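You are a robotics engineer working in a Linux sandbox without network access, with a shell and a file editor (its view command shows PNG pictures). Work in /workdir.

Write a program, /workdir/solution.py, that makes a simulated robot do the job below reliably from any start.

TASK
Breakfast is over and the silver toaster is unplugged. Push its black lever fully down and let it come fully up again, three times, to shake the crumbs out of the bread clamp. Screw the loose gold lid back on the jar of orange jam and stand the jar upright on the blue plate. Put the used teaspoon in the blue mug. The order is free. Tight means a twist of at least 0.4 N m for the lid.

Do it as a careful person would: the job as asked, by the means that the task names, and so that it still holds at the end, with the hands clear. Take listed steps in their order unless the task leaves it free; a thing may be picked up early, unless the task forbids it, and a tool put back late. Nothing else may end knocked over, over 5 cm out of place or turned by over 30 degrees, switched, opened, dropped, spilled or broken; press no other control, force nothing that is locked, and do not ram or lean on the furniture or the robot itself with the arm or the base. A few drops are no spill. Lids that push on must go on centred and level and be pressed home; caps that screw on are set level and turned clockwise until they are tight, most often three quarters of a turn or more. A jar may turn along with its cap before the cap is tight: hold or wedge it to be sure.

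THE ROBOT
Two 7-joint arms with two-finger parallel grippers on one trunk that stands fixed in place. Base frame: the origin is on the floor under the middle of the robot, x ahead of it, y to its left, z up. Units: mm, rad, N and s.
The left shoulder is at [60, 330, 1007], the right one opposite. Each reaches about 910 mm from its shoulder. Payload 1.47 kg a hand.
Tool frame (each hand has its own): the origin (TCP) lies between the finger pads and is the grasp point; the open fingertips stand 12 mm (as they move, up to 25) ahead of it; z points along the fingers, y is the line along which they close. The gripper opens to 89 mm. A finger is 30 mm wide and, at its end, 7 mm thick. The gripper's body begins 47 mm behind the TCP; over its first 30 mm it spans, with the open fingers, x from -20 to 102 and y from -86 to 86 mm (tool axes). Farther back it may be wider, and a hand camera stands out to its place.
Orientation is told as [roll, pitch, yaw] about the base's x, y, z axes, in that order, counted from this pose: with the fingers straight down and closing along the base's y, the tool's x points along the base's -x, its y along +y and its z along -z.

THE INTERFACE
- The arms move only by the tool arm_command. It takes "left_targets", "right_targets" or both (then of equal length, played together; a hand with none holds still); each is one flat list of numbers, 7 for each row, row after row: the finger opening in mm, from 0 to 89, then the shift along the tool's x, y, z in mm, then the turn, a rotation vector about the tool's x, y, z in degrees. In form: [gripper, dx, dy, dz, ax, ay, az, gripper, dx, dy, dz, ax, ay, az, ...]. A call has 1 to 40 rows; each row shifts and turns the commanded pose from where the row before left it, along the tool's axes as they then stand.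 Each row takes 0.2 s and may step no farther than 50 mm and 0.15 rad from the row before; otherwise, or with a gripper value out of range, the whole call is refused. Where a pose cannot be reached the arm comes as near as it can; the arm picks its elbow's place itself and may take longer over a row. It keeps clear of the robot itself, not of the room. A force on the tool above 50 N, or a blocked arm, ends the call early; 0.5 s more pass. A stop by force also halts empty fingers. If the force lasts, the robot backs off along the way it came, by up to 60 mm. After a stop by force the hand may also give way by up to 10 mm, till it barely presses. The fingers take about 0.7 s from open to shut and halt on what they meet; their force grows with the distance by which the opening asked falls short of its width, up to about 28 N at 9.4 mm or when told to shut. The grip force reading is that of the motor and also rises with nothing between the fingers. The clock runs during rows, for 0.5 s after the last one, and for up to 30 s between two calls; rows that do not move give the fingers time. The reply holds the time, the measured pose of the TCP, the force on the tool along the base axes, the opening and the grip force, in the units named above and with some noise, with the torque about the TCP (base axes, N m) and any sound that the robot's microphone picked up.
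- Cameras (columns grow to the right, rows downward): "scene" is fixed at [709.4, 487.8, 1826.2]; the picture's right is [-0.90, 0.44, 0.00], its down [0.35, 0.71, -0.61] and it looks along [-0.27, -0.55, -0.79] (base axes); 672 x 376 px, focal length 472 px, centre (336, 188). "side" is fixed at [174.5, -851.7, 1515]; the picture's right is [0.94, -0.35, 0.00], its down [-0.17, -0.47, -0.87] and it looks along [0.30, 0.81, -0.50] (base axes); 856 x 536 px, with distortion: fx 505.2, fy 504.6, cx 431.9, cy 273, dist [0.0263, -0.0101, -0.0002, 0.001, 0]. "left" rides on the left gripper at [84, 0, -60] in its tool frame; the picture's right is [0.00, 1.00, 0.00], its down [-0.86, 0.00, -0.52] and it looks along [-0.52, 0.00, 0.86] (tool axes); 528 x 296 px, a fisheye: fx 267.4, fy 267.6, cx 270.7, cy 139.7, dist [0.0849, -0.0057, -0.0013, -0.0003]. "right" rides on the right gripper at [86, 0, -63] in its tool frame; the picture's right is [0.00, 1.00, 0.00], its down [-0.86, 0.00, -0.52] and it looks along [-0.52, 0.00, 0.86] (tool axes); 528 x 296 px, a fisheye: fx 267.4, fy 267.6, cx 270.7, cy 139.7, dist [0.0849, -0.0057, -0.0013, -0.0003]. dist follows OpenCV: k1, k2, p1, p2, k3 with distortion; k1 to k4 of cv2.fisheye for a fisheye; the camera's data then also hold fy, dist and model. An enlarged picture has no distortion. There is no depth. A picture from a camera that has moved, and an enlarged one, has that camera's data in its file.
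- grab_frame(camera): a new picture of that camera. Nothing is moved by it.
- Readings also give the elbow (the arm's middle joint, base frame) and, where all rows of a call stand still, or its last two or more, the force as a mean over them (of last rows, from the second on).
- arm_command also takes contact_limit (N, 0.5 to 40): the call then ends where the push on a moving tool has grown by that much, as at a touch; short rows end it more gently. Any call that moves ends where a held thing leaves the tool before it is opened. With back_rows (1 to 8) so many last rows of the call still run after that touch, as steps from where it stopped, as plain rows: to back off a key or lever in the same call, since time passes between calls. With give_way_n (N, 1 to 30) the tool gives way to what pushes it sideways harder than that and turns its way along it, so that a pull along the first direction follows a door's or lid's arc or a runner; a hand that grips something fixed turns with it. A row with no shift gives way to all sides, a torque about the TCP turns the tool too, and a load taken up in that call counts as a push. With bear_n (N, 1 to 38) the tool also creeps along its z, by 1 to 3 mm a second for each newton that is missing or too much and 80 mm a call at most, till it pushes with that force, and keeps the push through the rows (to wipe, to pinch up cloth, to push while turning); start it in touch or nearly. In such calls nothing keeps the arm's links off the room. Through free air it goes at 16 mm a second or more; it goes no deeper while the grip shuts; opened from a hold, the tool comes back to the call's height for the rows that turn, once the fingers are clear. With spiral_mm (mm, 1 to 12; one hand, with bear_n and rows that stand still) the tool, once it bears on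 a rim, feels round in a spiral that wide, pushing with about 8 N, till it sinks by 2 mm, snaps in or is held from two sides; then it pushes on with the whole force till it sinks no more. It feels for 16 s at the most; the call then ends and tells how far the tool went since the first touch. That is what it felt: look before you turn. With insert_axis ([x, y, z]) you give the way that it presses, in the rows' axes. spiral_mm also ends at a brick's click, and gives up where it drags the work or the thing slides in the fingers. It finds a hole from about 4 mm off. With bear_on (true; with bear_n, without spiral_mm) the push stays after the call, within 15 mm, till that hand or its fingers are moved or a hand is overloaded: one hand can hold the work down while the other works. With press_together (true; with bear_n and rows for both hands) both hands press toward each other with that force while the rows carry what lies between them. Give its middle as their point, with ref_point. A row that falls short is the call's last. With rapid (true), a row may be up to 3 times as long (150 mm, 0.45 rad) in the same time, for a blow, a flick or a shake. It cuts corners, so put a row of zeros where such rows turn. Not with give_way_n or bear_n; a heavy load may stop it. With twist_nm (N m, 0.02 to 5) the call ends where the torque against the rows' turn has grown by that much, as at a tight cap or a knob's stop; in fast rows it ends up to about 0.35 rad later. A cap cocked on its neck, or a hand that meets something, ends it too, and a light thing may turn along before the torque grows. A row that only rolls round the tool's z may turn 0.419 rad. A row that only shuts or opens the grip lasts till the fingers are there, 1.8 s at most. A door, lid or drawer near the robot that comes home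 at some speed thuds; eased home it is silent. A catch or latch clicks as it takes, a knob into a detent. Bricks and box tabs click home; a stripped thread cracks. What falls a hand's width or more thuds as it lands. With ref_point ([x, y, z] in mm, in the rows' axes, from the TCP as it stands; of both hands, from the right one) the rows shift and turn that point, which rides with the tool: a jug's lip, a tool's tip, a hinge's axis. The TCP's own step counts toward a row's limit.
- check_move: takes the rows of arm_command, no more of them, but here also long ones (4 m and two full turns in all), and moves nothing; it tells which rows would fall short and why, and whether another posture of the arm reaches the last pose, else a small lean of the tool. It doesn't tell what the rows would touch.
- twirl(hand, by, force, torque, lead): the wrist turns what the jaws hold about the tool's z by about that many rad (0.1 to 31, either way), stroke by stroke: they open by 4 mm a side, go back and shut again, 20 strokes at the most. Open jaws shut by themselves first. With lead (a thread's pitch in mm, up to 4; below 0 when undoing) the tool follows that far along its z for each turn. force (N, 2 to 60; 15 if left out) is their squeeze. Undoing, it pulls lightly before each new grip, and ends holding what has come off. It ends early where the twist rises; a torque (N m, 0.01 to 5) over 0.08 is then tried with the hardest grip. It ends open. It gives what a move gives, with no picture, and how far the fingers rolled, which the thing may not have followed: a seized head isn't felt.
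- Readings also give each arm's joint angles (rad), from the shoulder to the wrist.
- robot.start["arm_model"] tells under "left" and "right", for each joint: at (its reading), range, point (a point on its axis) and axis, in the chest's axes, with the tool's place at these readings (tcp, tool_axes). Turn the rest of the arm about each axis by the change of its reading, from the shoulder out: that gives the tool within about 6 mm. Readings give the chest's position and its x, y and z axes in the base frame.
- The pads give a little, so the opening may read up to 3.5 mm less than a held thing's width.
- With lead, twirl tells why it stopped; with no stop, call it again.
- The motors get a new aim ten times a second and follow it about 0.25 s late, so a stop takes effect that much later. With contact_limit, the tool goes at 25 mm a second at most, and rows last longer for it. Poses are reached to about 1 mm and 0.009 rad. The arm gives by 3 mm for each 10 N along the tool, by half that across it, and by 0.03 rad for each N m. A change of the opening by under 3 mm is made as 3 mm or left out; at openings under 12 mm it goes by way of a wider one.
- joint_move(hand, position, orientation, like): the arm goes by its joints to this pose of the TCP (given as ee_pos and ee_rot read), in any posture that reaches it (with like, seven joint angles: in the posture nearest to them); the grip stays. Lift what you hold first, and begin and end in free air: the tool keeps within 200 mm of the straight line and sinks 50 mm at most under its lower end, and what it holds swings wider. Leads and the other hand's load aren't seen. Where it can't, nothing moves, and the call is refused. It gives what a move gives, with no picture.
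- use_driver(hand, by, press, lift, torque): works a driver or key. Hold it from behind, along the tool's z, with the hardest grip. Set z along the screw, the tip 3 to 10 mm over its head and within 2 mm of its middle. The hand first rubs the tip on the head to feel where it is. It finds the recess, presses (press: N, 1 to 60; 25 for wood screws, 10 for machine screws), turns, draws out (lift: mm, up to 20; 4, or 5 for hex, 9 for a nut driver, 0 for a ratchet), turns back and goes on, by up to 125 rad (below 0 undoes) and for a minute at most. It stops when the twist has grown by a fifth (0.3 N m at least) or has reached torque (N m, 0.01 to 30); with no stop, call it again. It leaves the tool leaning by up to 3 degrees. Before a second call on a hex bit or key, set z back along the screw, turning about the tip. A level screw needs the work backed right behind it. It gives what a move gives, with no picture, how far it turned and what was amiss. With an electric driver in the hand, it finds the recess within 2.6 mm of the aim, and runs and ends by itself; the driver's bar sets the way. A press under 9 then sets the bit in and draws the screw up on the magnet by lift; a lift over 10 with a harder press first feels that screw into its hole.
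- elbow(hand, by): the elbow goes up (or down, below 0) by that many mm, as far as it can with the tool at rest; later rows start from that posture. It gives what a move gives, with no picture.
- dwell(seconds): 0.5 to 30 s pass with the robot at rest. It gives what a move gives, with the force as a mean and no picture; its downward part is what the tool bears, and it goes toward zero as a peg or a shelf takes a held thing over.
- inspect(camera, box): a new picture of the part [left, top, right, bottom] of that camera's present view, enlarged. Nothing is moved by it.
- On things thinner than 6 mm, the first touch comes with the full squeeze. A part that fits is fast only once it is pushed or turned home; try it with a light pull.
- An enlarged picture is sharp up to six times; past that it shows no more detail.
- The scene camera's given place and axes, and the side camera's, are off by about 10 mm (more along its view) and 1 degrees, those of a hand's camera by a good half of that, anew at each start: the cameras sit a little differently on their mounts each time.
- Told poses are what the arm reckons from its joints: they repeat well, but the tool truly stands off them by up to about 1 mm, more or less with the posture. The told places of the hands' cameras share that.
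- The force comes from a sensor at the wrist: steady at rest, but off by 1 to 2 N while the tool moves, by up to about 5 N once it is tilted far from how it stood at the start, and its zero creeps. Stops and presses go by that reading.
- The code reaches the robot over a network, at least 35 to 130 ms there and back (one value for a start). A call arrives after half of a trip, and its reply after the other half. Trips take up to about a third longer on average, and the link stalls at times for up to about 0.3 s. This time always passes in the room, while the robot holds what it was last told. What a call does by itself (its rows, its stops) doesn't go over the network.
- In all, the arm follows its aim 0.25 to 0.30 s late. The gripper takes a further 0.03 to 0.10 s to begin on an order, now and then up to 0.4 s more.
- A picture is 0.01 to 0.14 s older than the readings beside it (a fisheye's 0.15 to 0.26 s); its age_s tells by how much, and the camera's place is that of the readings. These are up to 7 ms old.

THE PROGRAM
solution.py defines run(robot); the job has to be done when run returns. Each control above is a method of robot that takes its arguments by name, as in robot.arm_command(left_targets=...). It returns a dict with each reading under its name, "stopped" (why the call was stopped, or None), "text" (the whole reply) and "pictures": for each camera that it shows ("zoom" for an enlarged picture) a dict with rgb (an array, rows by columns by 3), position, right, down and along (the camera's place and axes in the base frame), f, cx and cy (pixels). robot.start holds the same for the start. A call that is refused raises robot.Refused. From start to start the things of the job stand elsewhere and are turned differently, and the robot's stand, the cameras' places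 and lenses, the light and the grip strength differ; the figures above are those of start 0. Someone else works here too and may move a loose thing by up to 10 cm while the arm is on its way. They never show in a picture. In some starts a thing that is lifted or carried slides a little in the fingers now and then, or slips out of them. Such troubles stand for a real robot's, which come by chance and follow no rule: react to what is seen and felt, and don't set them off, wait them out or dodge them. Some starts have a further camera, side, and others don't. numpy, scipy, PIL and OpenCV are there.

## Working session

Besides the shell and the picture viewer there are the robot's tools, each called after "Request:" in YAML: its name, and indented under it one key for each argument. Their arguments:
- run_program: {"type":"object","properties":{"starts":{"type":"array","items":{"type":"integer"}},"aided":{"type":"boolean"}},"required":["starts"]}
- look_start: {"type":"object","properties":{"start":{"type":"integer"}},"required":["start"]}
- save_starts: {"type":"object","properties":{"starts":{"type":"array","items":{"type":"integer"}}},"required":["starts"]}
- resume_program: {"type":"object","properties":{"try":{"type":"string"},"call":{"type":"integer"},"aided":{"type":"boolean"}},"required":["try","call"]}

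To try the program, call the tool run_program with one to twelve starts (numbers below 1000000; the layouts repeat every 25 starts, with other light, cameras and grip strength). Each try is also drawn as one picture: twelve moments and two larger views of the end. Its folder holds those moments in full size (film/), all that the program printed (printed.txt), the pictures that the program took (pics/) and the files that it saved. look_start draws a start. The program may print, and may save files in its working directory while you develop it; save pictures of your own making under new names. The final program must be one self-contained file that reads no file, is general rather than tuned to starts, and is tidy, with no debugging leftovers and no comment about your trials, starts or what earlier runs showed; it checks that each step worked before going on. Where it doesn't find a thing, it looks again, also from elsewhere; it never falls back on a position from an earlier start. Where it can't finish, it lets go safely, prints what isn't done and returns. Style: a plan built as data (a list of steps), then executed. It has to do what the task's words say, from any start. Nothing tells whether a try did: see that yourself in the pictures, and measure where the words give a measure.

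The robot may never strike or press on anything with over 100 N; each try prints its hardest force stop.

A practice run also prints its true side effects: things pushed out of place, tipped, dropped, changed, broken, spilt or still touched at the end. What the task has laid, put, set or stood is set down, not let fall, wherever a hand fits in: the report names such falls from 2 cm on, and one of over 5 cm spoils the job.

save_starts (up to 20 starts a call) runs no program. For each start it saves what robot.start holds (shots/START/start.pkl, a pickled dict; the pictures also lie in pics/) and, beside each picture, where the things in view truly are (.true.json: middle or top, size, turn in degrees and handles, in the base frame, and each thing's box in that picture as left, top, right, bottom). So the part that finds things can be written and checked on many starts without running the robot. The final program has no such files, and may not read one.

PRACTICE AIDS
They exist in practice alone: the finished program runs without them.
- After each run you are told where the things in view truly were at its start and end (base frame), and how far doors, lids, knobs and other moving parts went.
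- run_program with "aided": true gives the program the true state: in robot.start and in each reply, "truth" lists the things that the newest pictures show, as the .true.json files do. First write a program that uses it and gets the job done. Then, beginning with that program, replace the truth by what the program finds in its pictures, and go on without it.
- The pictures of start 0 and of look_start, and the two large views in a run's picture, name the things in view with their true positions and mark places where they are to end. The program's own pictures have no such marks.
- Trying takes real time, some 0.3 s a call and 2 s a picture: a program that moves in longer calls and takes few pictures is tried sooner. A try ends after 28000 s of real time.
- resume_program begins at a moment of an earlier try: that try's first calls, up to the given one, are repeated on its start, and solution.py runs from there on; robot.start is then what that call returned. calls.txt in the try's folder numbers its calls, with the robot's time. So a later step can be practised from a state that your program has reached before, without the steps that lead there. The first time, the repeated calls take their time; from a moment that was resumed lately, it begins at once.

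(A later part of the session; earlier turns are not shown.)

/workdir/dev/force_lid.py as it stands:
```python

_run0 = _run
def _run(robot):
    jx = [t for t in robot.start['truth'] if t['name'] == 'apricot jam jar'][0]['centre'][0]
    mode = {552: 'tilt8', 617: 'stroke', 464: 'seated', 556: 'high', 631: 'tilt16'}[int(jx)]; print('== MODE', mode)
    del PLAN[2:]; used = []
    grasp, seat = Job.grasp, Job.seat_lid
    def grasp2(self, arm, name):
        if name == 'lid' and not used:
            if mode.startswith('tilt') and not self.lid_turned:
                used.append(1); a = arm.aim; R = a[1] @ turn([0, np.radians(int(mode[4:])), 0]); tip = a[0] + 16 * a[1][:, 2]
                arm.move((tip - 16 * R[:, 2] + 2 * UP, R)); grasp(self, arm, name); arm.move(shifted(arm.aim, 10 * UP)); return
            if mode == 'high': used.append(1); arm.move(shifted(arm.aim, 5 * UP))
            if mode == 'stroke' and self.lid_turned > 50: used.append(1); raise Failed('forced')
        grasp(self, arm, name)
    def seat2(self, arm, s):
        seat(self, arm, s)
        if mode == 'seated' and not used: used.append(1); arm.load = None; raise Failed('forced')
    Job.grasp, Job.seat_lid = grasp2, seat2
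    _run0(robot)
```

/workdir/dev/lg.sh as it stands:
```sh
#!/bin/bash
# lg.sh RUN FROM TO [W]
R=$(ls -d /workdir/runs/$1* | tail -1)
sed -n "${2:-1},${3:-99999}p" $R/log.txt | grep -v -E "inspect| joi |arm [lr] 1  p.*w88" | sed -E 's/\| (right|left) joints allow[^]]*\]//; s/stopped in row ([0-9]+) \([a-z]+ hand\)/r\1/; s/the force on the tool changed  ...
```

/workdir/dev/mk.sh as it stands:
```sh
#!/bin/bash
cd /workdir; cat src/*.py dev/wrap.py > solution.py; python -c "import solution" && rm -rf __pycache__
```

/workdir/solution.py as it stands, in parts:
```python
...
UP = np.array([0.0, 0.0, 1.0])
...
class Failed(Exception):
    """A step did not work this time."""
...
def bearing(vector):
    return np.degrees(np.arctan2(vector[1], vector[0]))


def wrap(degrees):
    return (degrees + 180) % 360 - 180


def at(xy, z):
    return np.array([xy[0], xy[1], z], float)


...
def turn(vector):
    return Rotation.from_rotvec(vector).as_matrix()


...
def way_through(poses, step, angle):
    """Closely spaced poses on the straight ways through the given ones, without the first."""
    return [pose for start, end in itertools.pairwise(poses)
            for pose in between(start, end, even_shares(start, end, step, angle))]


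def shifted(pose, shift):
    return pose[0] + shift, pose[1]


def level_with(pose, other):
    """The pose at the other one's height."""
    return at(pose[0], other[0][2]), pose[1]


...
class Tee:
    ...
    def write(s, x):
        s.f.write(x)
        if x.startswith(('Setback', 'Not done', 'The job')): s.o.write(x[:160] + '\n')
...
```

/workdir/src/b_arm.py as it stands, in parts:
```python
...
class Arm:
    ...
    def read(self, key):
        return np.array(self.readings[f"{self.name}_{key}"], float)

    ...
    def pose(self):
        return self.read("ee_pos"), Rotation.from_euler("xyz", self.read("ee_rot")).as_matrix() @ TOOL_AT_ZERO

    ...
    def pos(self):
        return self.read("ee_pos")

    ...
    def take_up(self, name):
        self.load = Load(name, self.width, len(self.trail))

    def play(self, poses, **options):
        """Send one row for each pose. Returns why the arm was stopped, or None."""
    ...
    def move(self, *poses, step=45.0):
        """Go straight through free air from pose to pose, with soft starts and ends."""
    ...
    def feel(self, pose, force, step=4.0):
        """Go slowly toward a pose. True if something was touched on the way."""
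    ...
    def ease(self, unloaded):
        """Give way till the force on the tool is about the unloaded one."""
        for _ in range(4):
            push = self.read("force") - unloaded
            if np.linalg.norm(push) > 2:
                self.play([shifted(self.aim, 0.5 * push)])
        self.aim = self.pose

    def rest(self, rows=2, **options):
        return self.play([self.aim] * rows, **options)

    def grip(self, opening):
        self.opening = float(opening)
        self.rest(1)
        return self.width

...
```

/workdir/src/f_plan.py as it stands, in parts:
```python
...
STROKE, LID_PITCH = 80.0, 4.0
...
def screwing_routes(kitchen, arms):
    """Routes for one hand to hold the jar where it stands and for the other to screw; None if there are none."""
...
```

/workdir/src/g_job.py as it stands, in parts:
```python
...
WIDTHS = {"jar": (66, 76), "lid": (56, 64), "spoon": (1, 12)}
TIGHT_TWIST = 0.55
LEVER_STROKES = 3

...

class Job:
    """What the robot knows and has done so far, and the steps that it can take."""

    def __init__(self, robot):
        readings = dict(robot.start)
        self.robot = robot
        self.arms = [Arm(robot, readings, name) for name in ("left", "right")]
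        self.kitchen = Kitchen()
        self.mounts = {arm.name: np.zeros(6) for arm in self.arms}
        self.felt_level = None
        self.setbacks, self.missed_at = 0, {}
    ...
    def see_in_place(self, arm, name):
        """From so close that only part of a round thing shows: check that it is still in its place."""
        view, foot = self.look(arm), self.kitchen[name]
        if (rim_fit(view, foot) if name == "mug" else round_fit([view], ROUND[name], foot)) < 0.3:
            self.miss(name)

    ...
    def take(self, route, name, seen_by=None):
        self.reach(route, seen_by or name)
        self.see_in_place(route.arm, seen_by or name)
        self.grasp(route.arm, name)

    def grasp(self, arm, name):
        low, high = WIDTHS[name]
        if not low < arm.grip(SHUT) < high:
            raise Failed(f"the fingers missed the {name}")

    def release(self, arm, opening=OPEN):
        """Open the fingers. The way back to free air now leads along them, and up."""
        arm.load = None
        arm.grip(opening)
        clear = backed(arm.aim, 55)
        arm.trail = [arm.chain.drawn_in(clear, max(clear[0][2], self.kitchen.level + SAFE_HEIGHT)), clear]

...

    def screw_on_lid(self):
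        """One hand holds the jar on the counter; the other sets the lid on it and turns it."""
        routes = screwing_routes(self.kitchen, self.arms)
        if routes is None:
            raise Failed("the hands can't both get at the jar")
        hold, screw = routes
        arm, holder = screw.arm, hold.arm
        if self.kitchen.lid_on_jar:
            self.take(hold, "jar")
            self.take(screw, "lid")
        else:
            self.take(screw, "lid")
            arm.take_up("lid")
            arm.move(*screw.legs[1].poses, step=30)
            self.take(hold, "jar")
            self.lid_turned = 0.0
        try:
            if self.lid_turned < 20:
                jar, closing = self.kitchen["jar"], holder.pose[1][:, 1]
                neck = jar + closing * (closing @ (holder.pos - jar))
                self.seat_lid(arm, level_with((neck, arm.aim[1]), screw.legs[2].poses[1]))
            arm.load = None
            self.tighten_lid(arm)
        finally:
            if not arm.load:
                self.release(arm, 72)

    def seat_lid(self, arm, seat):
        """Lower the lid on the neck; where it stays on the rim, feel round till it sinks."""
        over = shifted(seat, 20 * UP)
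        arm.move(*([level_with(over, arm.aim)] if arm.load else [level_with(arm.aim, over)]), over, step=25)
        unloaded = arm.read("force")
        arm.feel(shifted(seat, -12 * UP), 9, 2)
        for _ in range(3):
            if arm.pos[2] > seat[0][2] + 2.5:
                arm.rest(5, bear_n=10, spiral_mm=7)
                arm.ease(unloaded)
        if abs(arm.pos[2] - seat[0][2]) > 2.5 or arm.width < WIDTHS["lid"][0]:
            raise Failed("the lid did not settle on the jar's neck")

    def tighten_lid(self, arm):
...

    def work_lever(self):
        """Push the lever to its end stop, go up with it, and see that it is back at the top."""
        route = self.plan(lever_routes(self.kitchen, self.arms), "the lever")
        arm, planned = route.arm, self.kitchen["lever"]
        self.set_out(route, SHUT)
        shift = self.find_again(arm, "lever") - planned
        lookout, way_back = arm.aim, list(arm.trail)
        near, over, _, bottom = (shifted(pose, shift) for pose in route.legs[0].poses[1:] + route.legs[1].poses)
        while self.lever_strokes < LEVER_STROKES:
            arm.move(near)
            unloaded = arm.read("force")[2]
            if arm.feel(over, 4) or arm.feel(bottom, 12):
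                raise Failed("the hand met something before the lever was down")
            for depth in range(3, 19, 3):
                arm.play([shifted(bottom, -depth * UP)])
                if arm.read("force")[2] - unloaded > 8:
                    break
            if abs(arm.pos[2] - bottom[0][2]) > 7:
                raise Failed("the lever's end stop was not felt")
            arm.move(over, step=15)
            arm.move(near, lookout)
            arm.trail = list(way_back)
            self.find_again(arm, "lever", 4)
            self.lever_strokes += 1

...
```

View /workdir/runs/019_start54/film.png

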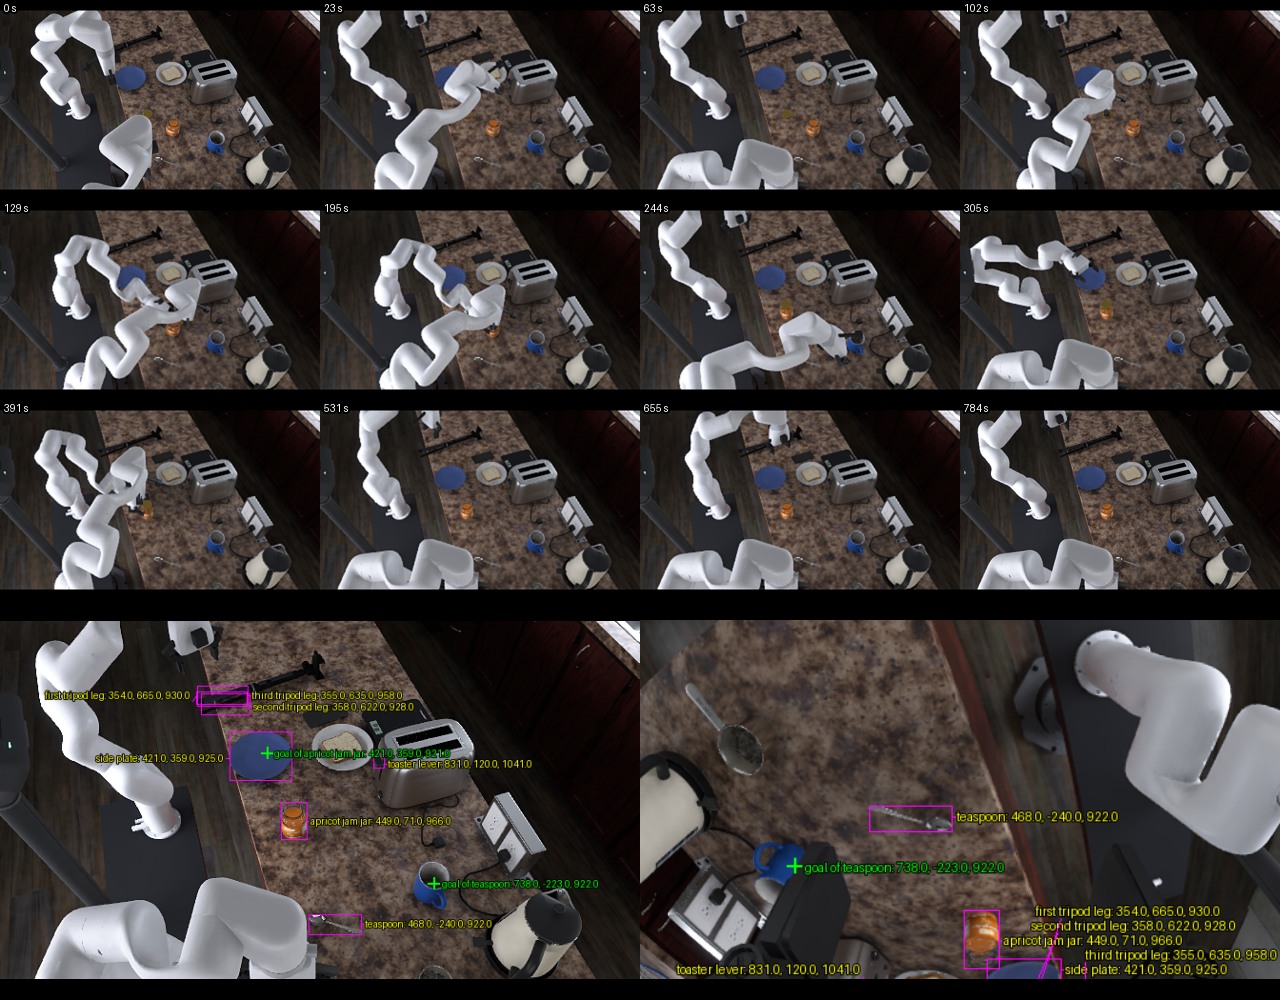

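```bash
cd /workdir; F='s/ T\[[^]]*\]//; s/\{.contact_limit.: ([0-9.]+)\}/cl\1/; s/\{.bear_n.*\} p/SPIRAL p/; s/the (right|left) tool went since the first touch//'; for s in 53 50 57; do echo "--- $s"; dev/lg.sh 019_start$s 1 99999 200 | sed -E "$F" | awk '/ cl9 /{print p2; print p1; n=9} n>0{print; n--} /twist/{n=0} {p2=p1; p1=$0}' | cut -c1-120; done; grep -h "inplace jar" runs/01[5-9]*/log.txt | awk '{printf "%s ", $4}'
```

```text
--- 53
#69 133s arm l 4  p[462.9,130.1,1064.9] F[-0.1,-0.1,0.4] w59.8  
#70 134s arm l 1  p[463.0,130.7,1053.1] F[0.1,0.2,0.4] w59.8  
#71 137s arm l 16 cl9 p[463.4,130.3,1040.7] F[-0.4,0.0,0.7] w59.8 STOP r11: touch
#72 154s arm l 5 SPIRAL p[467.0,131.8,1033.9] F[-1.1,0.9,8.2] w59.8   : [3.3,1.7,-6.5]
#73 155s arm l 1  p[465.5,132.5,1034.1] F[0.9,-0.3,2.8] w59.8  
#74 156s arm l 1  p[465.5,132.5,1034.2] F[0.3,-0.2,1.3] w59.8  
#75 157s arm l 1  p[465.4,132.5,1033.9] F[-0.1,-0.1,0.1] w72.1  
Setback: forced
#76 158s arm l 2  p[467.0,130.7,1088.0] F[-0.3,0.1,0.3] w72.1  
#77 159s arm l 4  p[466.8,130.8,1188.9] F[0.0,-0.2,0.0] w72.1  
#81 164s arm r 2  p[449.2,103.2,999.9] F[-0.8,3.2,1.3] w88.7  
#142 266s arm l 2  p[468.6,131.0,1053.0] F[-0.9,-0.2,0.5] w59.8  
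#143 267s arm l 1  p[466.8,129.3,1052.2] F[-0.3,-0.2,0.0] w59.8  
#144 270s arm l 16 cl9 p[467.0,129.7,1030.6] F[-0.6,0.1,0.9] w59.8 STOP r16: touch
#145 275s arm l 16 {'twist_nm': 0.2} p[464.9,130.3,1029.6] F[-5.0,2.3,3.3] w59.8  
--- 50
#71 138s arm r 4  p[549.7,-107.2,1064.2] F[-0.1,-0.3,0.0] w61.2  
#72 139s arm r 1  p[549.0,-107.8,1052.6] F[0.3,-0.6,0.2] w61.2  
#73 141s arm r 16 cl9 p[549.9,-106.9,1042.5] F[0.6,0.0,0.4] w61.2 STOP r10: touch
#74 144s arm r 5 SPIRAL p[550.5,-108.2,1035.0] F[-0.1,-0.4,0.4] w61.2 STOP r5: it sank and bears again,or is held from t
#75 162s arm r 5 SPIRAL p[553.5,-105.0,1035.0] F[-0.1,0.6,5.7] w60.8   : [2.8,3.4,0.2]
#76 163s arm r 1  p[552.9,-105.5,1035.0] F[0.7,-0.5,2.3] w60.8  
#77 164s arm r 1  p[552.7,-105.7,1034.9] F[0.0,-0.6,1.0] w60.8  
#78 181s arm r 5 SPIRAL p[546.8,-108.0,1035.1] F[5.5,-8.3,8.1] w60.8   : [-5.8,-2.0,0.1]
#79 182s arm r 1  p[547.2,-108.3,1035.1] F[3.3,-4.0,2.7] w60.8  
#80 183s arm r 1  p[547.7,-108.5,1035.1] F[2.3,-1.5,1.4] w60.8  
#81 183s arm r 1  p[548.5,-108.5,1034.9] F[0.8,-2.7,2.0] w60.8  
#157 323s arm r 4  p[547.6,-107.6,1064.5] F[-0.1,-0.3,0.1] w60.5  
#158 324s arm r 1  p[548.3,-107.8,1053.0] F[-0.1,-0.3,0.3] w60.5  
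#159 327s arm r 16 cl9 p[548.6,-108.7,1032.9] F[0.3,-0.6,0.5] w60.5 STOP r15: touch
#160 331s arm r 16 {'twist_nm': 0.2} p[547.6,-108.8,1032.0] F[-2.3,-3.1,3.0] w60.5  
--- 57
#71 132s arm r 4  p[631.7,-140.2,1063.9] F[0.1,0.2,-0.2] w60.5  
#72 133s arm r 1  p[631.6,-140.0,1052.2] F[0.0,0.2,0.0] w60.5  
#73 137s arm r 16 cl9 p[632.0,-139.1,1035.4] F[-2.1,1.1,0.9] w60.5 STOP r13: touch
#74 154s arm r 5 SPIRAL p[631.7,-135.0,1035.1] F[0.4,-6.3,8.0] w60.5   : [-0.2,4.1,-0.2]
#75 154s arm r 1  p[632.0,-135.8,1034.8] F[3.4,-2.6,2.1] w60.5  
#76 155s arm r 1  p[632.5,-135.7,1034.9] F[0.0,-2.7,2.6] w60.5  
#77 156s arm r 1  p[632.4,-136.0,1034.9] F[0.3,-2.1,0.0] w60.5  
#78 157s arm r 1  p[632.0,-136.7,1034.9] F[3.3,-1.4,-0.7] w60.5  
#79 174s arm r 5 SPIRAL p[628.4,-141.7,1034.7] F[2.1,-3.7,7.7] w60.5   : [-3.4,-4.8,-0.3]
#80 175s arm r 1  p[629.2,-141.0,1034.7] F[2.1,-1.2,2.9] w60.5  
#81 176s arm r 1  p[629.6,-140.9,1034.8] F[0.4,-0.8,2.6] w60.5  
#163 336s arm r 4  p[629.1,-145.0,1064.3] F[0.1,-0.2,0.0] w61.2  
#164 337s arm r 1  p[629.0,-145.2,1052.4] F[0.0,-0.1,0.1] w61.2  
#165 339s arm r 16 cl9 p[629.9,-144.6,1040.6] F[-0.1,-0.2,1.2] w61.2 STOP r11: touch
#166 344s arm r 5 SPIRAL p[629.6,-141.8,1032.4] F[0.5,-0.5,0.9] w61.2 STOP r5: it sank and bears again,or is held from t
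#167 347s arm r 16 {'twist_nm': 0.2} p[629.6,-141.9,1031.5] F[0.4,-0.2,3.5] w61.2  
0.62 0.71 0.44 0.61 0.5 0.62 0.7 0.62 0.64 0.61 0.52 0.56 0.64 0.61 0.62 0.56 0.66 0.56 0.59 0.61 0.61 0.6 0.66 0.61 0.66 0.56 0.59 0.56 0.65 0.63 0.56 0.54 0.51 0.63 0.59 0.56 0.71 0.53 0.7 0.53 0.62 0.65 0.38 0.53 0.51 0.52 0.6 0.24 0.23 0.61 0.4 0.55 0.3 0.31 0.58 0.56 
```

```bash
cd /workdir && python - <<'E'
def sub(f,a,b,n=1):
    s=open(f).read(); assert s.count(a)==n,(f,a,s.count(a)); open(f,'w').write(s.replace(a,b))
P,J,M='src/f_plan.py','src/g_job.py','src/h_main.py'
s=open(J).read()
i,j=s.index('    def screw_on_lid('),s.index('    def work_lever(')
s=s[:i]+'''    def screw_on_lid(self):
        """One hand holds the jar on the counter; the other sets the lid on it and turns it."""
        routes = screwing_routes(self.kitchen, self.arms)
        if routes is None:
            raise Failed("the hands can't both get at the jar")
        hold, screw = routes
        arm, holder, seat = screw.arm, hold.arm, screw.legs[2].poses[1]
        if self.kitchen.lid_on_jar:
            self.take(hold, "jar")
            self.take(screw, "lid")
            arm.take_up("lid")
        else:
            self.take(screw, "lid")
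            arm.take_up("lid")
            arm.move(*screw.legs[1].poses, step=30)
            self.take(hold, "jar")
            jar, closing = self.kitchen["jar"], holder.pose[1][:, 1]
            neck = jar + closing * (closing @ (holder.pos - jar)), arm.aim[1]
            arm.move(level_with(neck, arm.aim), level_with(neck, shifted(seat, 22 * UP)), step=25)
            self.lid_turned = 0.0
        self.start_thread(arm, seat)
        try:
            self.tighten_lid(arm, (at(arm.aim[0], seat[0][2]), seat[1]))
        finally:
            self.release(arm, 72)

    def turn_lid(self, arm, degrees):
        """Turn the lid clockwise along its thread. True if the twist stopped it on the way."""
        start = arm.aim
        stopped = arm.play([screwed(start, part) for part in np.linspace(0, degrees, 17)[1:]], twist_nm=0.2)
        self.lid_turned += wrap(bearing(start[1][:, 0]) - bearing(arm.pose[1][:, 0]))
        return bool(stopped)

    def start_thread(self, arm, seat):
        """Lower the lid on the neck, feel round if it stays on the rim, turn it, and try it with a light pull."""
        unloaded = arm.read("force")
        for _ in range(3):
            arm.feel(level_with(arm.aim, shifted(seat, -12 * UP)), 9, 2)
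            if arm.pos[2] > seat[0][2] + 2.5:
                arm.rest(5, bear_n=10, spiral_mm=7)
                arm.ease(unloaded)
            start, turned = arm.aim, self.lid_turned
            jammed = self.turn_lid(arm, STROKE / 2)
            if (not jammed or self.lid_turned > LEAST_TURN) and arm.pull(6) < unloaded[2] - 2.5:
                arm.load = None
                return
            arm.play(way_through([arm.aim, start, shifted(start, 6 * UP)], 2, 0.09))
            self.lid_turned = turned
        raise Failed("the lid does not catch the jar's thread")

    def tighten_lid(self, arm, seat):
        """Turn the lid in strokes till it stops, then little by little till the twist is enough."""
        snug = False
        for _ in range(10):
            arm.grip(72)
            arm.move(shifted(seat, -min(self.lid_turned / 360, 1) * LID_PITCH * UP))
            arm.rest(2)
            unloaded, start = arm.read("ft_torque")[2], arm.aim
            self.grasp(arm, "lid")
            if snug:
                break
            snug = self.turn_lid(arm, STROKE)
        if not snug or self.lid_turned < LEAST_TURN:
            raise Failed("the lid does not run down its thread as it should")
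        for degrees in np.arange(1.5, STROKE / 2, 1.5):
            arm.play([screwed(start, degrees)] * 3)
            if arm.read("ft_torque")[2] - unloaded > TIGHT_TWIST:
                self.lid_tightened = True
                return
        raise Failed("the lid's twist stays too low")

'''+s[j:]
open(J,'w').write(s)
sub(J,'TIGHT_TWIST = 0.55\n','TIGHT_TWIST, LEAST_TURN = 0.55, 150.0\n')
sub(J,'''

class Job:''','''

def screwed(pose, degrees):
    """The pose of a hand that has turned the lid so far down its thread."""
    return pose[0] - degrees / 360 * LID_PITCH * UP, turn(-np.radians(degrees) * UP) @ pose[1]


class Job:''')
sub(J,'foot)) < 0.3:','foot)) < 0.2:')
sub('src/b_arm.py','''    def rest(self''','''    def pull(self, distance):
        """Rise by so much and come back. Returns the upward force on the tool at the top."""
        start = self.aim
        self.play([shifted(start, share * distance * UP) for share in (0.3, 0.6, 1, 1, 1, 1)])
        force = self.read("force")[2]
        self.play([start] * 2)
        return force

    def rest(self''')
s=open('dev/force_lid.py').read()
s=s.replace("Job.grasp, Job.seat_lid\n","Job.grasp, Job.turn_lid\n").replace("Job.grasp, Job.seat_lid =","Job.grasp, Job.turn_lid =").replace("""        seat(self, arm, s)
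        if mode == 'seated' and not used: used.append(1); arm.load = None; raise Failed('forced')
""","""        if mode == 'seated' and not used: used.append(1); self.release(arm, 72); raise Failed('forced')
        return seat(self, arm, s)
""").replace("631: 'tilt16'","631: 'tilt16', 572: 'none'")
open('dev/force_lid.py','w').write(s)
E
dev/mk.sh; cat dev/force_lid.py >> solution.py
```

```text
(no output)
```

Request:
run_program:
  starts: [50,52,53,54,57]
  aided: true

```text
start 50: the program ran to its end; ended at 279 s after 148 calls; force stops 0; side effects: none; picture: runs/020_start50/film.png
truly, at the start (base frame, mm): toaster lever middle [881.0, 70.0, 1041.0], slid to -0.0 (shut 0.0, open 76.0); apricot jam jar middle [552.0, -107.0, 966.0], turned 132.0 degrees; side plate top [470.0, 205.0, 921.0], turned -168.0 degrees; teaspoon middle [430.0, -412.0, 922.0], turned -80.0 degrees; mug blue top [713.0, -156.0, 922.0], turned 72.0 degrees; side plate middle [470.0, 205.0, 925.0], turned -168.0 degrees; lid middle [500.0, 20.0, 922.0], turned -90.0 degrees
truly, at the end (base frame, mm): toaster lever middle [881.0, 70.0, 1041.0], slid to -0.0 (shut 0.0, open 76.0); apricot jam jar middle [550.0, -107.0, 966.0], turned 129.0 degrees; side plate top [470.0, 205.0, 921.0], turned -168.0 degrees; teaspoon middle [430.0, -412.0, 922.0], turned -80.0 degrees; mug blue top [713.0, -156.0, 922.0], turned 72.0 degrees; third tripod leg middle [405.0, 585.0, 958.0], turned to 2.7 degrees (shut 0.0, open 52.0); second tripod leg middle [408.0, 572.0, 928.0], turned to 2.2 degrees (shut 0.0, open 52.0); first tripod leg middle [404.0, 615.0, 930.0], turned to 7.7 degrees (shut 0.0, open 52.0)
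truly, parts that move: toaster lever slides from 0 (shut) to 76 (open) mm: -0 at the start, -0 to -0 on the way, -0 at the end; third tripod leg turns from 0 (shut) to 52 (open) degrees: 2.7 at the start, 2.7 to 2.7 on the way, 2.7 at the end; second tripod leg turns from 0 (shut) to 52 (open) degrees: 2.2 at the start, 2.2 to 2.2 on the way, 2.2 at the end; first tripod leg turns from 0 (shut) to 52 (open) degrees: 7.7 at the start, 7.7 to 7.7 on the way, 7.7 at the end; kettle lid turns from 0 (shut) to 82 (open) degrees: -0 at the start, -0 to -0 on the way, -0 at the end; kettle switch turns from 0 (shut) to 14 (open) degrees: 0 at the start, 0 to 0 on the way, 0 at the end; toaster browning dial turns from 0 (shut) to 250 (open) degrees: 100 at the start, 100 to 100 on the way, 100 at the end; toaster cancel button slides from 0 (shut) to 2 (open) mm: -0 at the start, -0 to -0 on the way, -0 at the end
The job is done.

start 52: the program ran to its end; ended at 456 s after 254 calls; force stops 0; side effects: none; picture: runs/020_start52/film.png
truly, at the start (base frame, mm): toaster lever middle [831.0, 20.0, 1041.0], slid to -0.0 (shut 0.0, open 76.0); apricot jam jar middle [617.0, -96.0, 966.0], turned 20.0 degrees; side plate top [415.0, 163.0, 921.0], turned -13.0 degrees; teaspoon middle [462.0, -287.0, 922.0], turned 91.0 degrees; mug blue top [466.0, -477.0, 922.0], turned -139.0 degrees; third tripod leg middle [355.0, 535.0, 958.0], turned to 2.7 degrees (shut 0.0, open 52.0); first tripod leg middle [354.0, 565.0, 930.0], turned to 7.7 degrees (shut 0.0, open 52.0); second tripod leg middle [358.0, 522.0, 928.0], turned to 2.2 degrees (shut 0.0, open 52.0); phone tripod middle [541.0, 560.0, 948.0], turned 97.0 degrees; tripod extension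 middle [590.0, 565.0, 951.0], slid to 0.0 (shut 0.0, open 150.0); tripod thumb screw middle [678.0, 604.0, 956.0], turned to 0.0 degrees (shut 0.0, open 120.0); phone clamp jaw middle [714.0, 580.0, 991.0], slid to -0.0 (shut 0.0, open 28.0); tripod head middle [703.0, 578.0, 947.0], turned to 85.0 degrees (shut 0.0, open 85.0); lid middle [450.0, -30.0, 922.0], turned -90.0 degrees
truly, at the end (base frame, mm): toaster lever middle [831.0, 20.0, 1041.0], slid to -0.0 (shut 0.0, open 76.0); apricot jam jar middle [617.0, -97.0, 966.0], turned 22.0 degrees; side plate top [415.0, 163.0, 921.0], turned -13.0 degrees; teaspoon middle [462.0, -287.0, 922.0], turned 91.0 degrees; mug blue top [466.0, -477.0, 922.0], turned -139.0 degrees; third tripod leg middle [355.0, 535.0, 958.0], turned to 2.7 degrees (shut 0.0, open 52.0); mug middle [452.0, -489.0, 962.0], turned -139.0 degrees; second tripod leg middle [358.0, 522.0, 928.0], turned to 2.2 degrees (shut 0.0, open 52.0); first tripod leg middle [354.0, 565.0, 930.0], turned to 7.7 degrees (shut 0.0, open 52.0); phone tripod middle [541.0, 560.0, 948.0], turned 97.0 degrees
truly, parts that move: toaster lever slides from 0 (shut) to 76 (open) mm: -0 at the start, -0 to -0 on the way, -0 at the end; third tripod leg turns from 0 (shut) to 52 (open) degrees: 2.7 at the start, 2.7 to 2.7 on the way, 2.7 at the end; first tripod leg turns from 0 (shut) to 52 (open) degrees: 7.7 at the start, 7.7 to 7.7 on the way, 7.7 at the end; second tripod leg turns from 0 (shut) to 52 (open) degrees: 2.2 at the start, 2.2 to 2.2 on the way, 2.2 at the end; tripod extension slides from 0 (shut) to 150 (open) mm: 0 at the start, 0 to 0 on the way, 0 at the end; tripod thumb screw turns from 0 (shut) to 120 (open) degrees: 0 at the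 start, 0 to 0 on the way, 0 at the end; phone clamp jaw slides from 0 (shut) to 28 (open) mm: -0 at the start, -0 to -0 on the way, -0 at the end; tripod head turns from 0 (shut) to 85 (open) degrees: 85 at the start, 85 to 85 on the way, 85 at the end
Setback: forced
Setback: there is no spot where both hands can work on the jar
The job is done.

start 53: the program ran to its end; ended at 388 s after 216 calls; force stops 0; side effects: none; picture: runs/020_start53/film.png
truly, at the start (base frame, mm): toaster lever middle [881.0, 70.0, 1041.0], slid to -0.0 (shut 0.0, open 76.0); apricot jam jar middle [464.0, 134.0, 966.0], turned -179.0 degrees; side plate top [491.0, 312.0, 921.0], turned 88.0 degrees; teaspoon middle [682.0, -100.0, 922.0], turned 78.0 degrees; mug blue top [472.0, -186.0, 922.0], turned -176.0 degrees; mug middle [454.0, -187.0, 962.0], turned -176.0 degrees; lid middle [500.0, 20.0, 922.0], turned -90.0 degrees
truly, at the end (base frame, mm): toaster lever middle [881.0, 70.0, 1041.0], slid to -0.0 (shut 0.0, open 76.0); apricot jam jar middle [467.0, 134.0, 966.0], turned 179.0 degrees; side plate top [491.0, 312.0, 921.0], turned 88.0 degrees; teaspoon middle [682.0, -100.0, 922.0], turned 78.0 degrees; mug blue top [472.0, -186.0, 922.0], turned -176.0 degrees; third tripod leg middle [405.0, 585.0, 958.0], turned to 2.7 degrees (shut 0.0, open 52.0); second tripod leg middle [408.0, 572.0, 928.0], turned to 2.2 degrees (shut 0.0, open 52.0); first tripod leg middle [404.0, 615.0, 930.0], turned to 7.7 degrees (shut 0.0, open 52.0); side plate middle [491.0, 312.0, 925.0], turned 88.0 degrees; lid middle [467.0, 134.0, 1015.0], turned -179.0 degrees; mug middle [454.0, -187.0, 962.0], turned -176.0 degrees
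truly, parts that move: toaster lever slides from 0 (shut) to 76 (open) mm: -0 at the start, -0 to -0 on the way, -0 at the end; third tripod leg turns from 0 (shut) to 52 (open) degrees: 2.7 at the start, 2.7 to 2.7 on the way, 2.7 at the end; second tripod leg turns from 0 (shut) to 52 (open) degrees: 2.2 at the start, 2.2 to 2.2 on the way, 2.2 at the end; first tripod leg turns from 0 (shut) to 52 (open) degrees: 7.7 at the start, 7.7 to 7.7 on the way, 7.7 at the end; kettle switch turns from 0 (shut) to 14 (open) degrees: 0 at the start, 0 to 0 on the way, 0 at the end; toaster browning dial turns from 0 (shut) to 250 (open) degrees: 100 at the start, 100 to 100 on the way, 100 at the end; toaster cancel button slides from 0 (shut) to 2 (open) mm: -0 at the start, -0 to -0 on the way, -0 at the end; tripod extension slides from 0 (shut) to 150 (open) mm: 0 at the start, 0 to 0 on the way, 0 at the end
Setback: forced
The job is done.

start 54: the program ran to its end; ended at 268 s after 147 calls; force stops 0; side effects: none; picture: runs/020_start54/film.png
truly, at the start (base frame, mm): toaster lever middle [831.0, 120.0, 1041.0], slid to -0.0 (shut 0.0, open 76.0); apricot jam jar middle [556.0, -75.0, 966.0], turned -38.0 degrees; side plate top [421.0, 359.0, 921.0], turned -83.0 degrees; teaspoon middle [468.0, -240.0, 922.0], turned 147.0 degrees; mug blue top [738.0, -223.0, 922.0], turned -89.0 degrees; lid middle [450.0, 70.0, 922.0], turned -90.0 degrees; side plate middle [421.0, 359.0, 925.0], turned -83.0 degrees
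truly, at the end (base frame, mm): toaster lever middle [831.0, 120.0, 1041.0], slid to -0.0 (shut 0.0, open 76.0); apricot jam jar middle [554.0, -76.0, 966.0], turned -39.0 degrees; side plate top [421.0, 359.0, 921.0], turned -83.0 degrees; teaspoon middle [468.0, -240.0, 922.0], turned 147.0 degrees; mug blue top [738.0, -223.0, 922.0], turned -89.0 degrees; side plate middle [421.0, 359.0, 925.0], turned -83.0 degrees; third tripod leg middle [355.0, 635.0, 958.0], turned to 2.7 degrees (shut 0.0, open 52.0); second tripod leg middle [358.0, 622.0, 928.0], turned to 2.2 degrees (shut 0.0, open 52.0); first tripod leg middle [354.0, 665.0, 930.0], turned to 7.7 degrees (shut 0.0, open 52.0)
truly, parts that move: toaster lever slides from 0 (shut) to 76 (open) mm: -0 at the start, -0 to -0 on the way, -0 at the end; third tripod leg turns from 0 (shut) to 52 (open) degrees: 2.7 at the start, 2.7 to 2.7 on the way, 2.7 at the end; second tripod leg turns from 0 (shut) to 52 (open) degrees: 2.2 at the start, 2.2 to 2.2 on the way, 2.2 at the end; first tripod leg turns from 0 (shut) to 52 (open) degrees: 7.7 at the start, 7.7 to 7.7 on the way, 7.7 at the end; kettle switch turns from 0 (shut) to 14 (open) degrees: 0 at the start, 0 to 0 on the way, 0 at the end; kettle lid turns from 0 (shut) to 82 (open) degrees: -0 at the start, -0 to -0 on the way, -0 at the end; toaster browning dial turns from 0 (shut) to 250 (open) degrees: 100 at the start, 100 to 100 on the way, 100 at the end; toaster cancel button slides from 0 (shut) to 2 (open) mm: -0 at the start, -0 to -0 on the way, -0 at the end
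The job is done.

start 57: the program ran to its end; ended at 500 s after 258 calls; force stops 0; side effects: none; picture: runs/020_start57/film.png
truly, at the start (base frame, mm): toaster lever middle [881.0, 70.0, 1041.0], slid to -0.0 (shut 0.0, open 76.0); apricot jam jar middle [631.0, -138.0, 966.0], turned 99.0 degrees; side plate top [466.0, 256.0, 921.0], turned 18.0 degrees; teaspoon middle [446.0, -305.0, 922.0], turned 123.0 degrees; mug blue top [579.0, -367.0, 922.0], turned 13.0 degrees; side plate middle [466.0, 256.0, 925.0], turned 18.0 degrees; lid middle [500.0, 20.0, 922.0], turned -90.0 degrees; mug middle [596.0, -363.0, 962.0], turned 13.0 degrees
truly, at the end (base frame, mm): toaster lever middle [881.0, 70.0, 1041.0], slid to -0.0 (shut 0.0, open 76.0); apricot jam jar middle [628.0, -139.0, 966.0], turned 99.0 degrees; side plate top [466.0, 256.0, 921.0], turned 18.0 degrees; teaspoon middle [446.0, -305.0, 922.0], turned 123.0 degrees; mug blue top [579.0, -367.0, 922.0], turned 13.0 degrees; third tripod leg middle [405.0, 585.0, 958.0], turned to 2.7 degrees (shut 0.0, open 52.0); second tripod leg middle [408.0, 572.0, 928.0], turned to 2.2 degrees (shut 0.0, open 52.0); first tripod leg middle [404.0, 615.0, 930.0], turned to 7.7 degrees (shut 0.0, open 52.0); side plate middle [466.0, 256.0, 925.0], turned 18.0 degrees; mug middle [596.0, -363.0, 962.0], turned 13.0 degrees
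truly, parts that move: toaster lever slides from 0 (shut) to 76 (open) mm: -0 at the start, -0 to -0 on the way, -0 at the end; third tripod leg turns from 0 (shut) to 52 (open) degrees: 2.7 at the start, 2.7 to 2.7 on the way, 2.7 at the end; second tripod leg turns from 0 (shut) to 52 (open) degrees: 2.2 at the start, 2.2 to 2.2 on the way, 2.2 at the end; first tripod leg turns from 0 (shut) to 52 (open) degrees: 7.7 at the start, 7.7 to 7.7 on the way, 7.7 at the end; kettle lid turns from 0 (shut) to 82 (open) degrees: -0 at the start, -0 to -0 on the way, -0 at the end; kettle switch turns from 0 (shut) to 14 (open) degrees: 0 at the start, 0 to 0 on the way, 0 at the end; toaster browning dial turns from 0 (shut) to 250 (open) degrees: 100 at the start, 100 to 100 on the way, 100 at the end; toaster cancel button slides from 0 (shut) to 2 (open) mm: -0 at the start, -0 to -0 on the way, -0 at the end
Setback: the lid does not catch the jar's thread
The job is done.
```

```bash
cd /workdir; cat > dev/lid.sh <<'E'
#!/bin/bash
F='s/ T\[[^,]*,[^,]*,([^]]*)\]/ Tz\1/; s/\{.contact_limit.: ([0-9.]+)\}/cl\1/; s/\{.bear_n.*\} p/SPIRAL p/; s/the (right|left) tool went since the first touch//; s/\{.twist_nm.: 0.2\}/TW/; s/ [0-9]+s arm//'
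/workdir/dev/lg.sh $1 1 99999 200 | sed -E "$F" | awk '/ cl9 /{n=1} /STEP OK|Setback/{if(n)print; n=0} n>0{print}' | cut -c1-100
E
chmod +x dev/lid.sh; dev/lid.sh 020_start54 | head -60; dev/lid.sh 020_start57 | head -32; for s in 50 52 53 57; do dev/lid.sh 020_start$s | grep -A1 -E "TW" | grep -E " [lr] 6 "; dev/lid.sh 020_start$s | grep -B1 "STEP OK" | head -1; done
```

```text
#72 r 17 cl9 p[556.7,-77.7,1045.4] F[0.4,-0.1,1.0] Tz0.01 w60.8 STOP r11: touch
#73 r 5 SPIRAL p[555.1,-76.4,1038.0] F[0.0,-0.2,1.3] Tz0.05 w60.8 STOP r5: it sank and bears again,o
#74 r 16 TW p[555.0,-76.8,1037.5] F[0.3,0.0,0.1] Tz0.05 w60.8  
#75 r 6  p[555.2,-76.4,1040.9] F[1.2,-1.0,-8.7] Tz0.01 w60.8  
#76 r 2  p[555.4,-76.1,1037.5] F[-0.4,0.0,-2.6] Tz0.0 w60.8  
#77 r 1  p[555.4,-76.1,1037.7] F[0.1,0.3,0.4] Tz0.01 w72.0  
#78 r 8  p[555.5,-76.1,1031.4] F[0.4,-0.3,0.4] Tz0.0 w72.0  
#79 r 2  p[555.5,-76.1,1031.4] F[0.3,-0.2,0.4] Tz0.0 w72.0  
#80 r 1  p[555.4,-76.5,1031.5] F[0.2,-0.4,0.6] Tz0.01 w60.8  
#81 r 16 TW p[554.8,-76.7,1030.7] F[-1.5,-2.7,2.9] Tz0.07 w60.8  
#82 r 1  p[555.3,-76.5,1030.0] F[0.1,0.0,0.9] Tz0.01 w72.0  
#83 r 16  p[555.1,-76.1,1030.2] F[0.2,0.0,0.3] Tz0.01 w72.0  
#84 r 2  p[555.0,-76.1,1030.2] F[0.3,0.1,0.3] Tz0.01 w72.0  
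#85 r 1  p[555.0,-76.5,1030.4] F[0.2,-0.3,0.4] Tz0.02 w61.2  
#86 r 16 TW p[554.8,-76.6,1029.8] F[-1.1,-1.9,3.4] Tz0.07 w61.2  
#87 r 1  p[554.7,-76.6,1029.7] F[0.5,0.1,0.4] Tz0.02 w72.5  
#88 r 16  p[555.5,-76.4,1028.5] F[0.3,0.0,0.3] Tz0.01 w72.5  
#89 r 2  p[555.5,-76.4,1028.4] F[0.4,0.0,0.4] Tz0.01 w72.5  
#90 r 1  p[555.4,-76.7,1028.6] F[0.2,-0.2,0.2] Tz0.01 w61.2  
#91 r 16 TW p[555.2,-76.9,1028.3] F[0.2,-0.1,0.4] Tz-0.27 w61.2 STOP r11: the torque grew by the amo
#92 r 1  p[555.2,-76.9,1028.2] F[0.1,0.0,0.3] Tz0.0 w72.5  
#93 r 10  p[554.5,-76.6,1028.4] F[0.5,0.3,0.0] Tz-0.01 w72.5  
#94 r 2  p[554.5,-76.6,1028.6] F[0.5,0.2,0.1] Tz-0.01 w72.5  
#95 r 1  p[554.6,-76.1,1028.8] F[-0.1,0.5,0.8] Tz-0.03 w61.2  
#96 r 3  p[554.7,-76.0,1029.0] F[0.3,0.0,0.4] Tz0.25 w61.2  
#97 r 3  p[554.6,-76.1,1028.9] F[-0.7,-0.5,0.6] Tz0.22 w61.2  
#98 r 3  p[554.6,-76.0,1028.9] F[0.0,-0.3,0.3] Tz0.27 w61.2  
#99 r 3  p[554.6,-76.1,1028.9] F[-0.2,-0.4,0.1] Tz0.33 w61.2  
#100 r 3  p[554.5,-76.1,1028.9] F[-0.8,-0.6,0.4] Tz0.38 w61.2  
#101 r 3  p[554.3,-76.3,1028.8] F[0.9,0.9,0.4] Tz0.45 w61.2  
#102 r 3  p[554.3,-76.3,1028.9] F[0.1,1.7,0.2] Tz0.49 w61.2  
#103 r 3  p[554.6,-76.2,1029.0] F[-2.6,1.0,0.7] Tz0.53 w61.2  
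#104 r 3  p[554.4,-76.2,1028.9] F[-1.1,0.2,0.4] Tz0.57 w61.2  
#105 r 1  p[555.6,-76.2,1029.1] F[0.0,0.2,0.3] Tz0.01 w72.0  
== STEP OK
#73 r 17 cl9 p[631.7,-140.5,1033.8] F[0.0,0.1,0.8] Tz0.0 w60.5 STOP r16: touch
#74 r 5 SPIRAL p[636.0,-136.6,1032.0] F[-9.4,2.6,7.6] Tz-0.01 w60.5   : [4.2,4.0,-1.6]
#75 r 1  p[634.2,-137.4,1032.4] F[-1.5,2.8,3.0] Tz0.0 w60.5  
#76 r 1  p[634.0,-138.3,1032.5] F[-1.1,1.1,0.7] Tz0.0 w60.5  
#77 r 16 TW p[633.5,-138.4,1032.4] F[-1.9,-0.1,0.3] Tz0.01 w60.5  
#78 r 6  p[633.6,-138.7,1038.1] F[-1.4,-0.9,-0.1] Tz0.0 w60.5  
#79 r 2  p[633.4,-138.3,1032.3] F[-2.7,0.2,0.5] Tz0.01 w60.5  
#80 r 11  p[634.2,-138.3,1039.1] F[-0.1,0.0,-0.1] Tz0.0 w60.5  
#81 r 10 cl9 p[634.9,-138.5,1038.7] F[-0.1,0.1,1.2] Tz0.0 w60.5 STOP r6: touch
#82 r 5 SPIRAL p[632.7,-139.9,1032.9] F[-0.3,0.6,1.3] Tz0.0 w60.5 STOP r5: it sank and bears again,o
#83 r 16 TW p[632.5,-139.9,1033.0] F[-4.9,-0.7,1.1] Tz0.03 w60.5  
#84 r 6  p[632.5,-140.6,1037.6] F[-3.4,-0.7,-0.5] Tz0.01 w60.5  
#85 r 2  p[632.7,-141.1,1037.3] F[-4.3,-1.5,6.7] Tz0.01 w60.5  
#86 r 11  p[633.5,-140.9,1039.2] F[0.0,0.1,-0.1] Tz0.0 w60.5  
#87 r 10 cl9 p[632.7,-139.5,1032.5] F[-0.8,0.2,0.7] Tz0.0 w60.5 STOP r8: touch
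#88 r 16 TW p[632.3,-139.9,1032.6] F[-3.4,-0.1,0.1] Tz0.03 w60.5  
#89 r 6  p[632.9,-140.9,1037.3] F[-3.8,-0.4,-0.5] Tz0.0 w60.5  
#90 r 2  p[632.6,-140.6,1035.1] F[-4.9,-1.0,4.2] Tz0.04 w60.5  
#91 r 11  p[632.9,-140.6,1039.0] F[0.0,0.1,-0.1] Tz0.0 w60.5  
Setback: the lid does not catch the jar's thread
#170 r 17 cl9 p[631.7,-139.7,1039.4] F[0.2,-0.2,-0.2] Tz-0.01 w60.5 STOP r13: touch
#171 r 5 SPIRAL p[626.1,-140.8,1033.6] F[9.2,-2.2,7.5] Tz0.0 w60.5   : [-5.9,-0.6,-5.3]
#172 r 1  p[627.5,-140.3,1033.3] F[0.8,-1.6,5.0] Tz-0.03 w60.5  
#173 r 1  p[627.7,-140.3,1033.4] F[1.4,-0.9,2.7] Tz-0.01 w60.5  
#174 r 1  p[627.8,-140.4,1033.5] F[1.7,-0.3,0.8] Tz0.0 w60.5  
#175 r 16 TW p[628.5,-140.2,1033.4] F[2.4,-1.2,2.0] Tz-0.01 w60.5  
#176 r 6  p[628.3,-140.0,1038.9] F[1.7,0.1,0.1] Tz0.0 w60.5  
#177 r 2  p[628.7,-139.9,1034.0] F[3.7,0.5,0.6] Tz0.0 w60.5  
#178 r 11  p[628.2,-140.4,1039.1] F[2.7,-0.4,-0.8] Tz-0.02 w60.5  
#179 r 11 cl9 p[628.8,-139.7,1033.3] F[0.7,-0.3,0.8] Tz-0.01 w60.5 STOP r9: touch
#180 r 16 TW p[628.4,-139.8,1033.6] F[0.8,0.9,0.1] Tz-0.01 w60.5  
#181 r 6  p[628.0,-140.4,1038.9] F[0.6,-0.3,0.1] Tz-0.01 w60.5  
#76 r 6  p[552.1,-109.3,1036.6] F[-0.5,-0.7,-9.1] Tz0.05 w59.9  
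#106 r 1  p[551.2,-109.0,1028.4] F[-0.2,-0.3,-0.1] Tz0.0 w71.6  
#74 r 6  p[617.5,-97.0,1030.7] F[0.0,-0.4,-8.8] Tz0.01 w60.5  
#187 r 6  p[617.1,-96.0,1032.9] F[0.3,-0.5,-8.7] Tz0.05 w61.1  
#212 r 1  p[615.6,-95.9,1028.7] F[0.2,-0.3,0.6] Tz-0.01 w72.0  
#145 l 6  p[466.4,132.3,1032.7] F[-3.1,0.2,-8.1] Tz0.02 w59.8  
#174 l 1  p[466.0,131.7,1028.5] F[-0.2,-0.2,0.2] Tz0.02 w71.7  
#78 r 6  p[633.6,-138.7,1038.1] F[-1.4,-0.9,-0.1] Tz0.0 w60.5  
#84 r 6  p[632.5,-140.6,1037.6] F[-3.4,-0.7,-0.5] Tz0.01 w60.5  
#89 r 6  p[632.9,-140.9,1037.3] F[-3.8,-0.4,-0.5] Tz0.0 w60.5  
#176 r 6  p[628.3,-140.0,1038.9] F[1.7,0.1,0.1] Tz0.0 w60.5  
#181 r 6  p[628.0,-140.4,1038.9] F[0.6,-0.3,0.1] Tz-0.01 w60.5  
#186 r 6  p[628.8,-139.9,1035.4] F[1.7,0.4,-9.5] Tz0.02 w60.5  
#216 r 1  p[627.8,-139.7,1027.9] F[0.1,-0.5,0.1] Tz0.0 w71.9  
```

```bash
cd /workdir && python - <<'E'
def sub(f,a,b,n=1):
    s=open(f).read(); assert s.count(a)==n,(f,a,s.count(a)); open(f,'w').write(s.replace(a,b))
J='src/g_job.py'
sub(J,'''            start, turned = arm.aim, self.lid_turned
            jammed = self.turn_lid(arm, STROKE / 2)
            if (not jammed or self.lid_turned > LEAST_TURN) and arm.pull(6) < unloaded[2] - 2.5:
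''','''            start, turned = (arm.aim[0], seat[1]), self.lid_turned
            arm.play(way_through([arm.aim, shifted(start, -3.5 * UP)], 2, 0.09))
            jammed = self.turn_lid(arm, STROKE / 2)
            if (not jammed or self.lid_turned > LEAST_TURN) and arm.pull(9) < unloaded[2] - 2.5:
''')
sub(J,'turn it, and try it with a light pull','turn it under a push, and try a pull')
s=open('dev/force_lid.py').read()
s=s.replace("[int(jx)]",".get(int(jx), 'none')")
open('dev/force_lid.py','w').write(s)
E
dev/mk.sh; cat dev/force_lid.py >> solution.py; sed -i 's/^    del PLAN\[2:\]; used = \[\]/    del PLAN[2:]; used = []; survey = Job.survey; Job.survey = lambda j: (j.kitchen.places.update(lid=j.kitchen["jar"] + 92 * UP) if j.lid_tightened else survey(j))/' solution.py; grep -c "Job.survey = lambda" solution.py
```

```text
1
```

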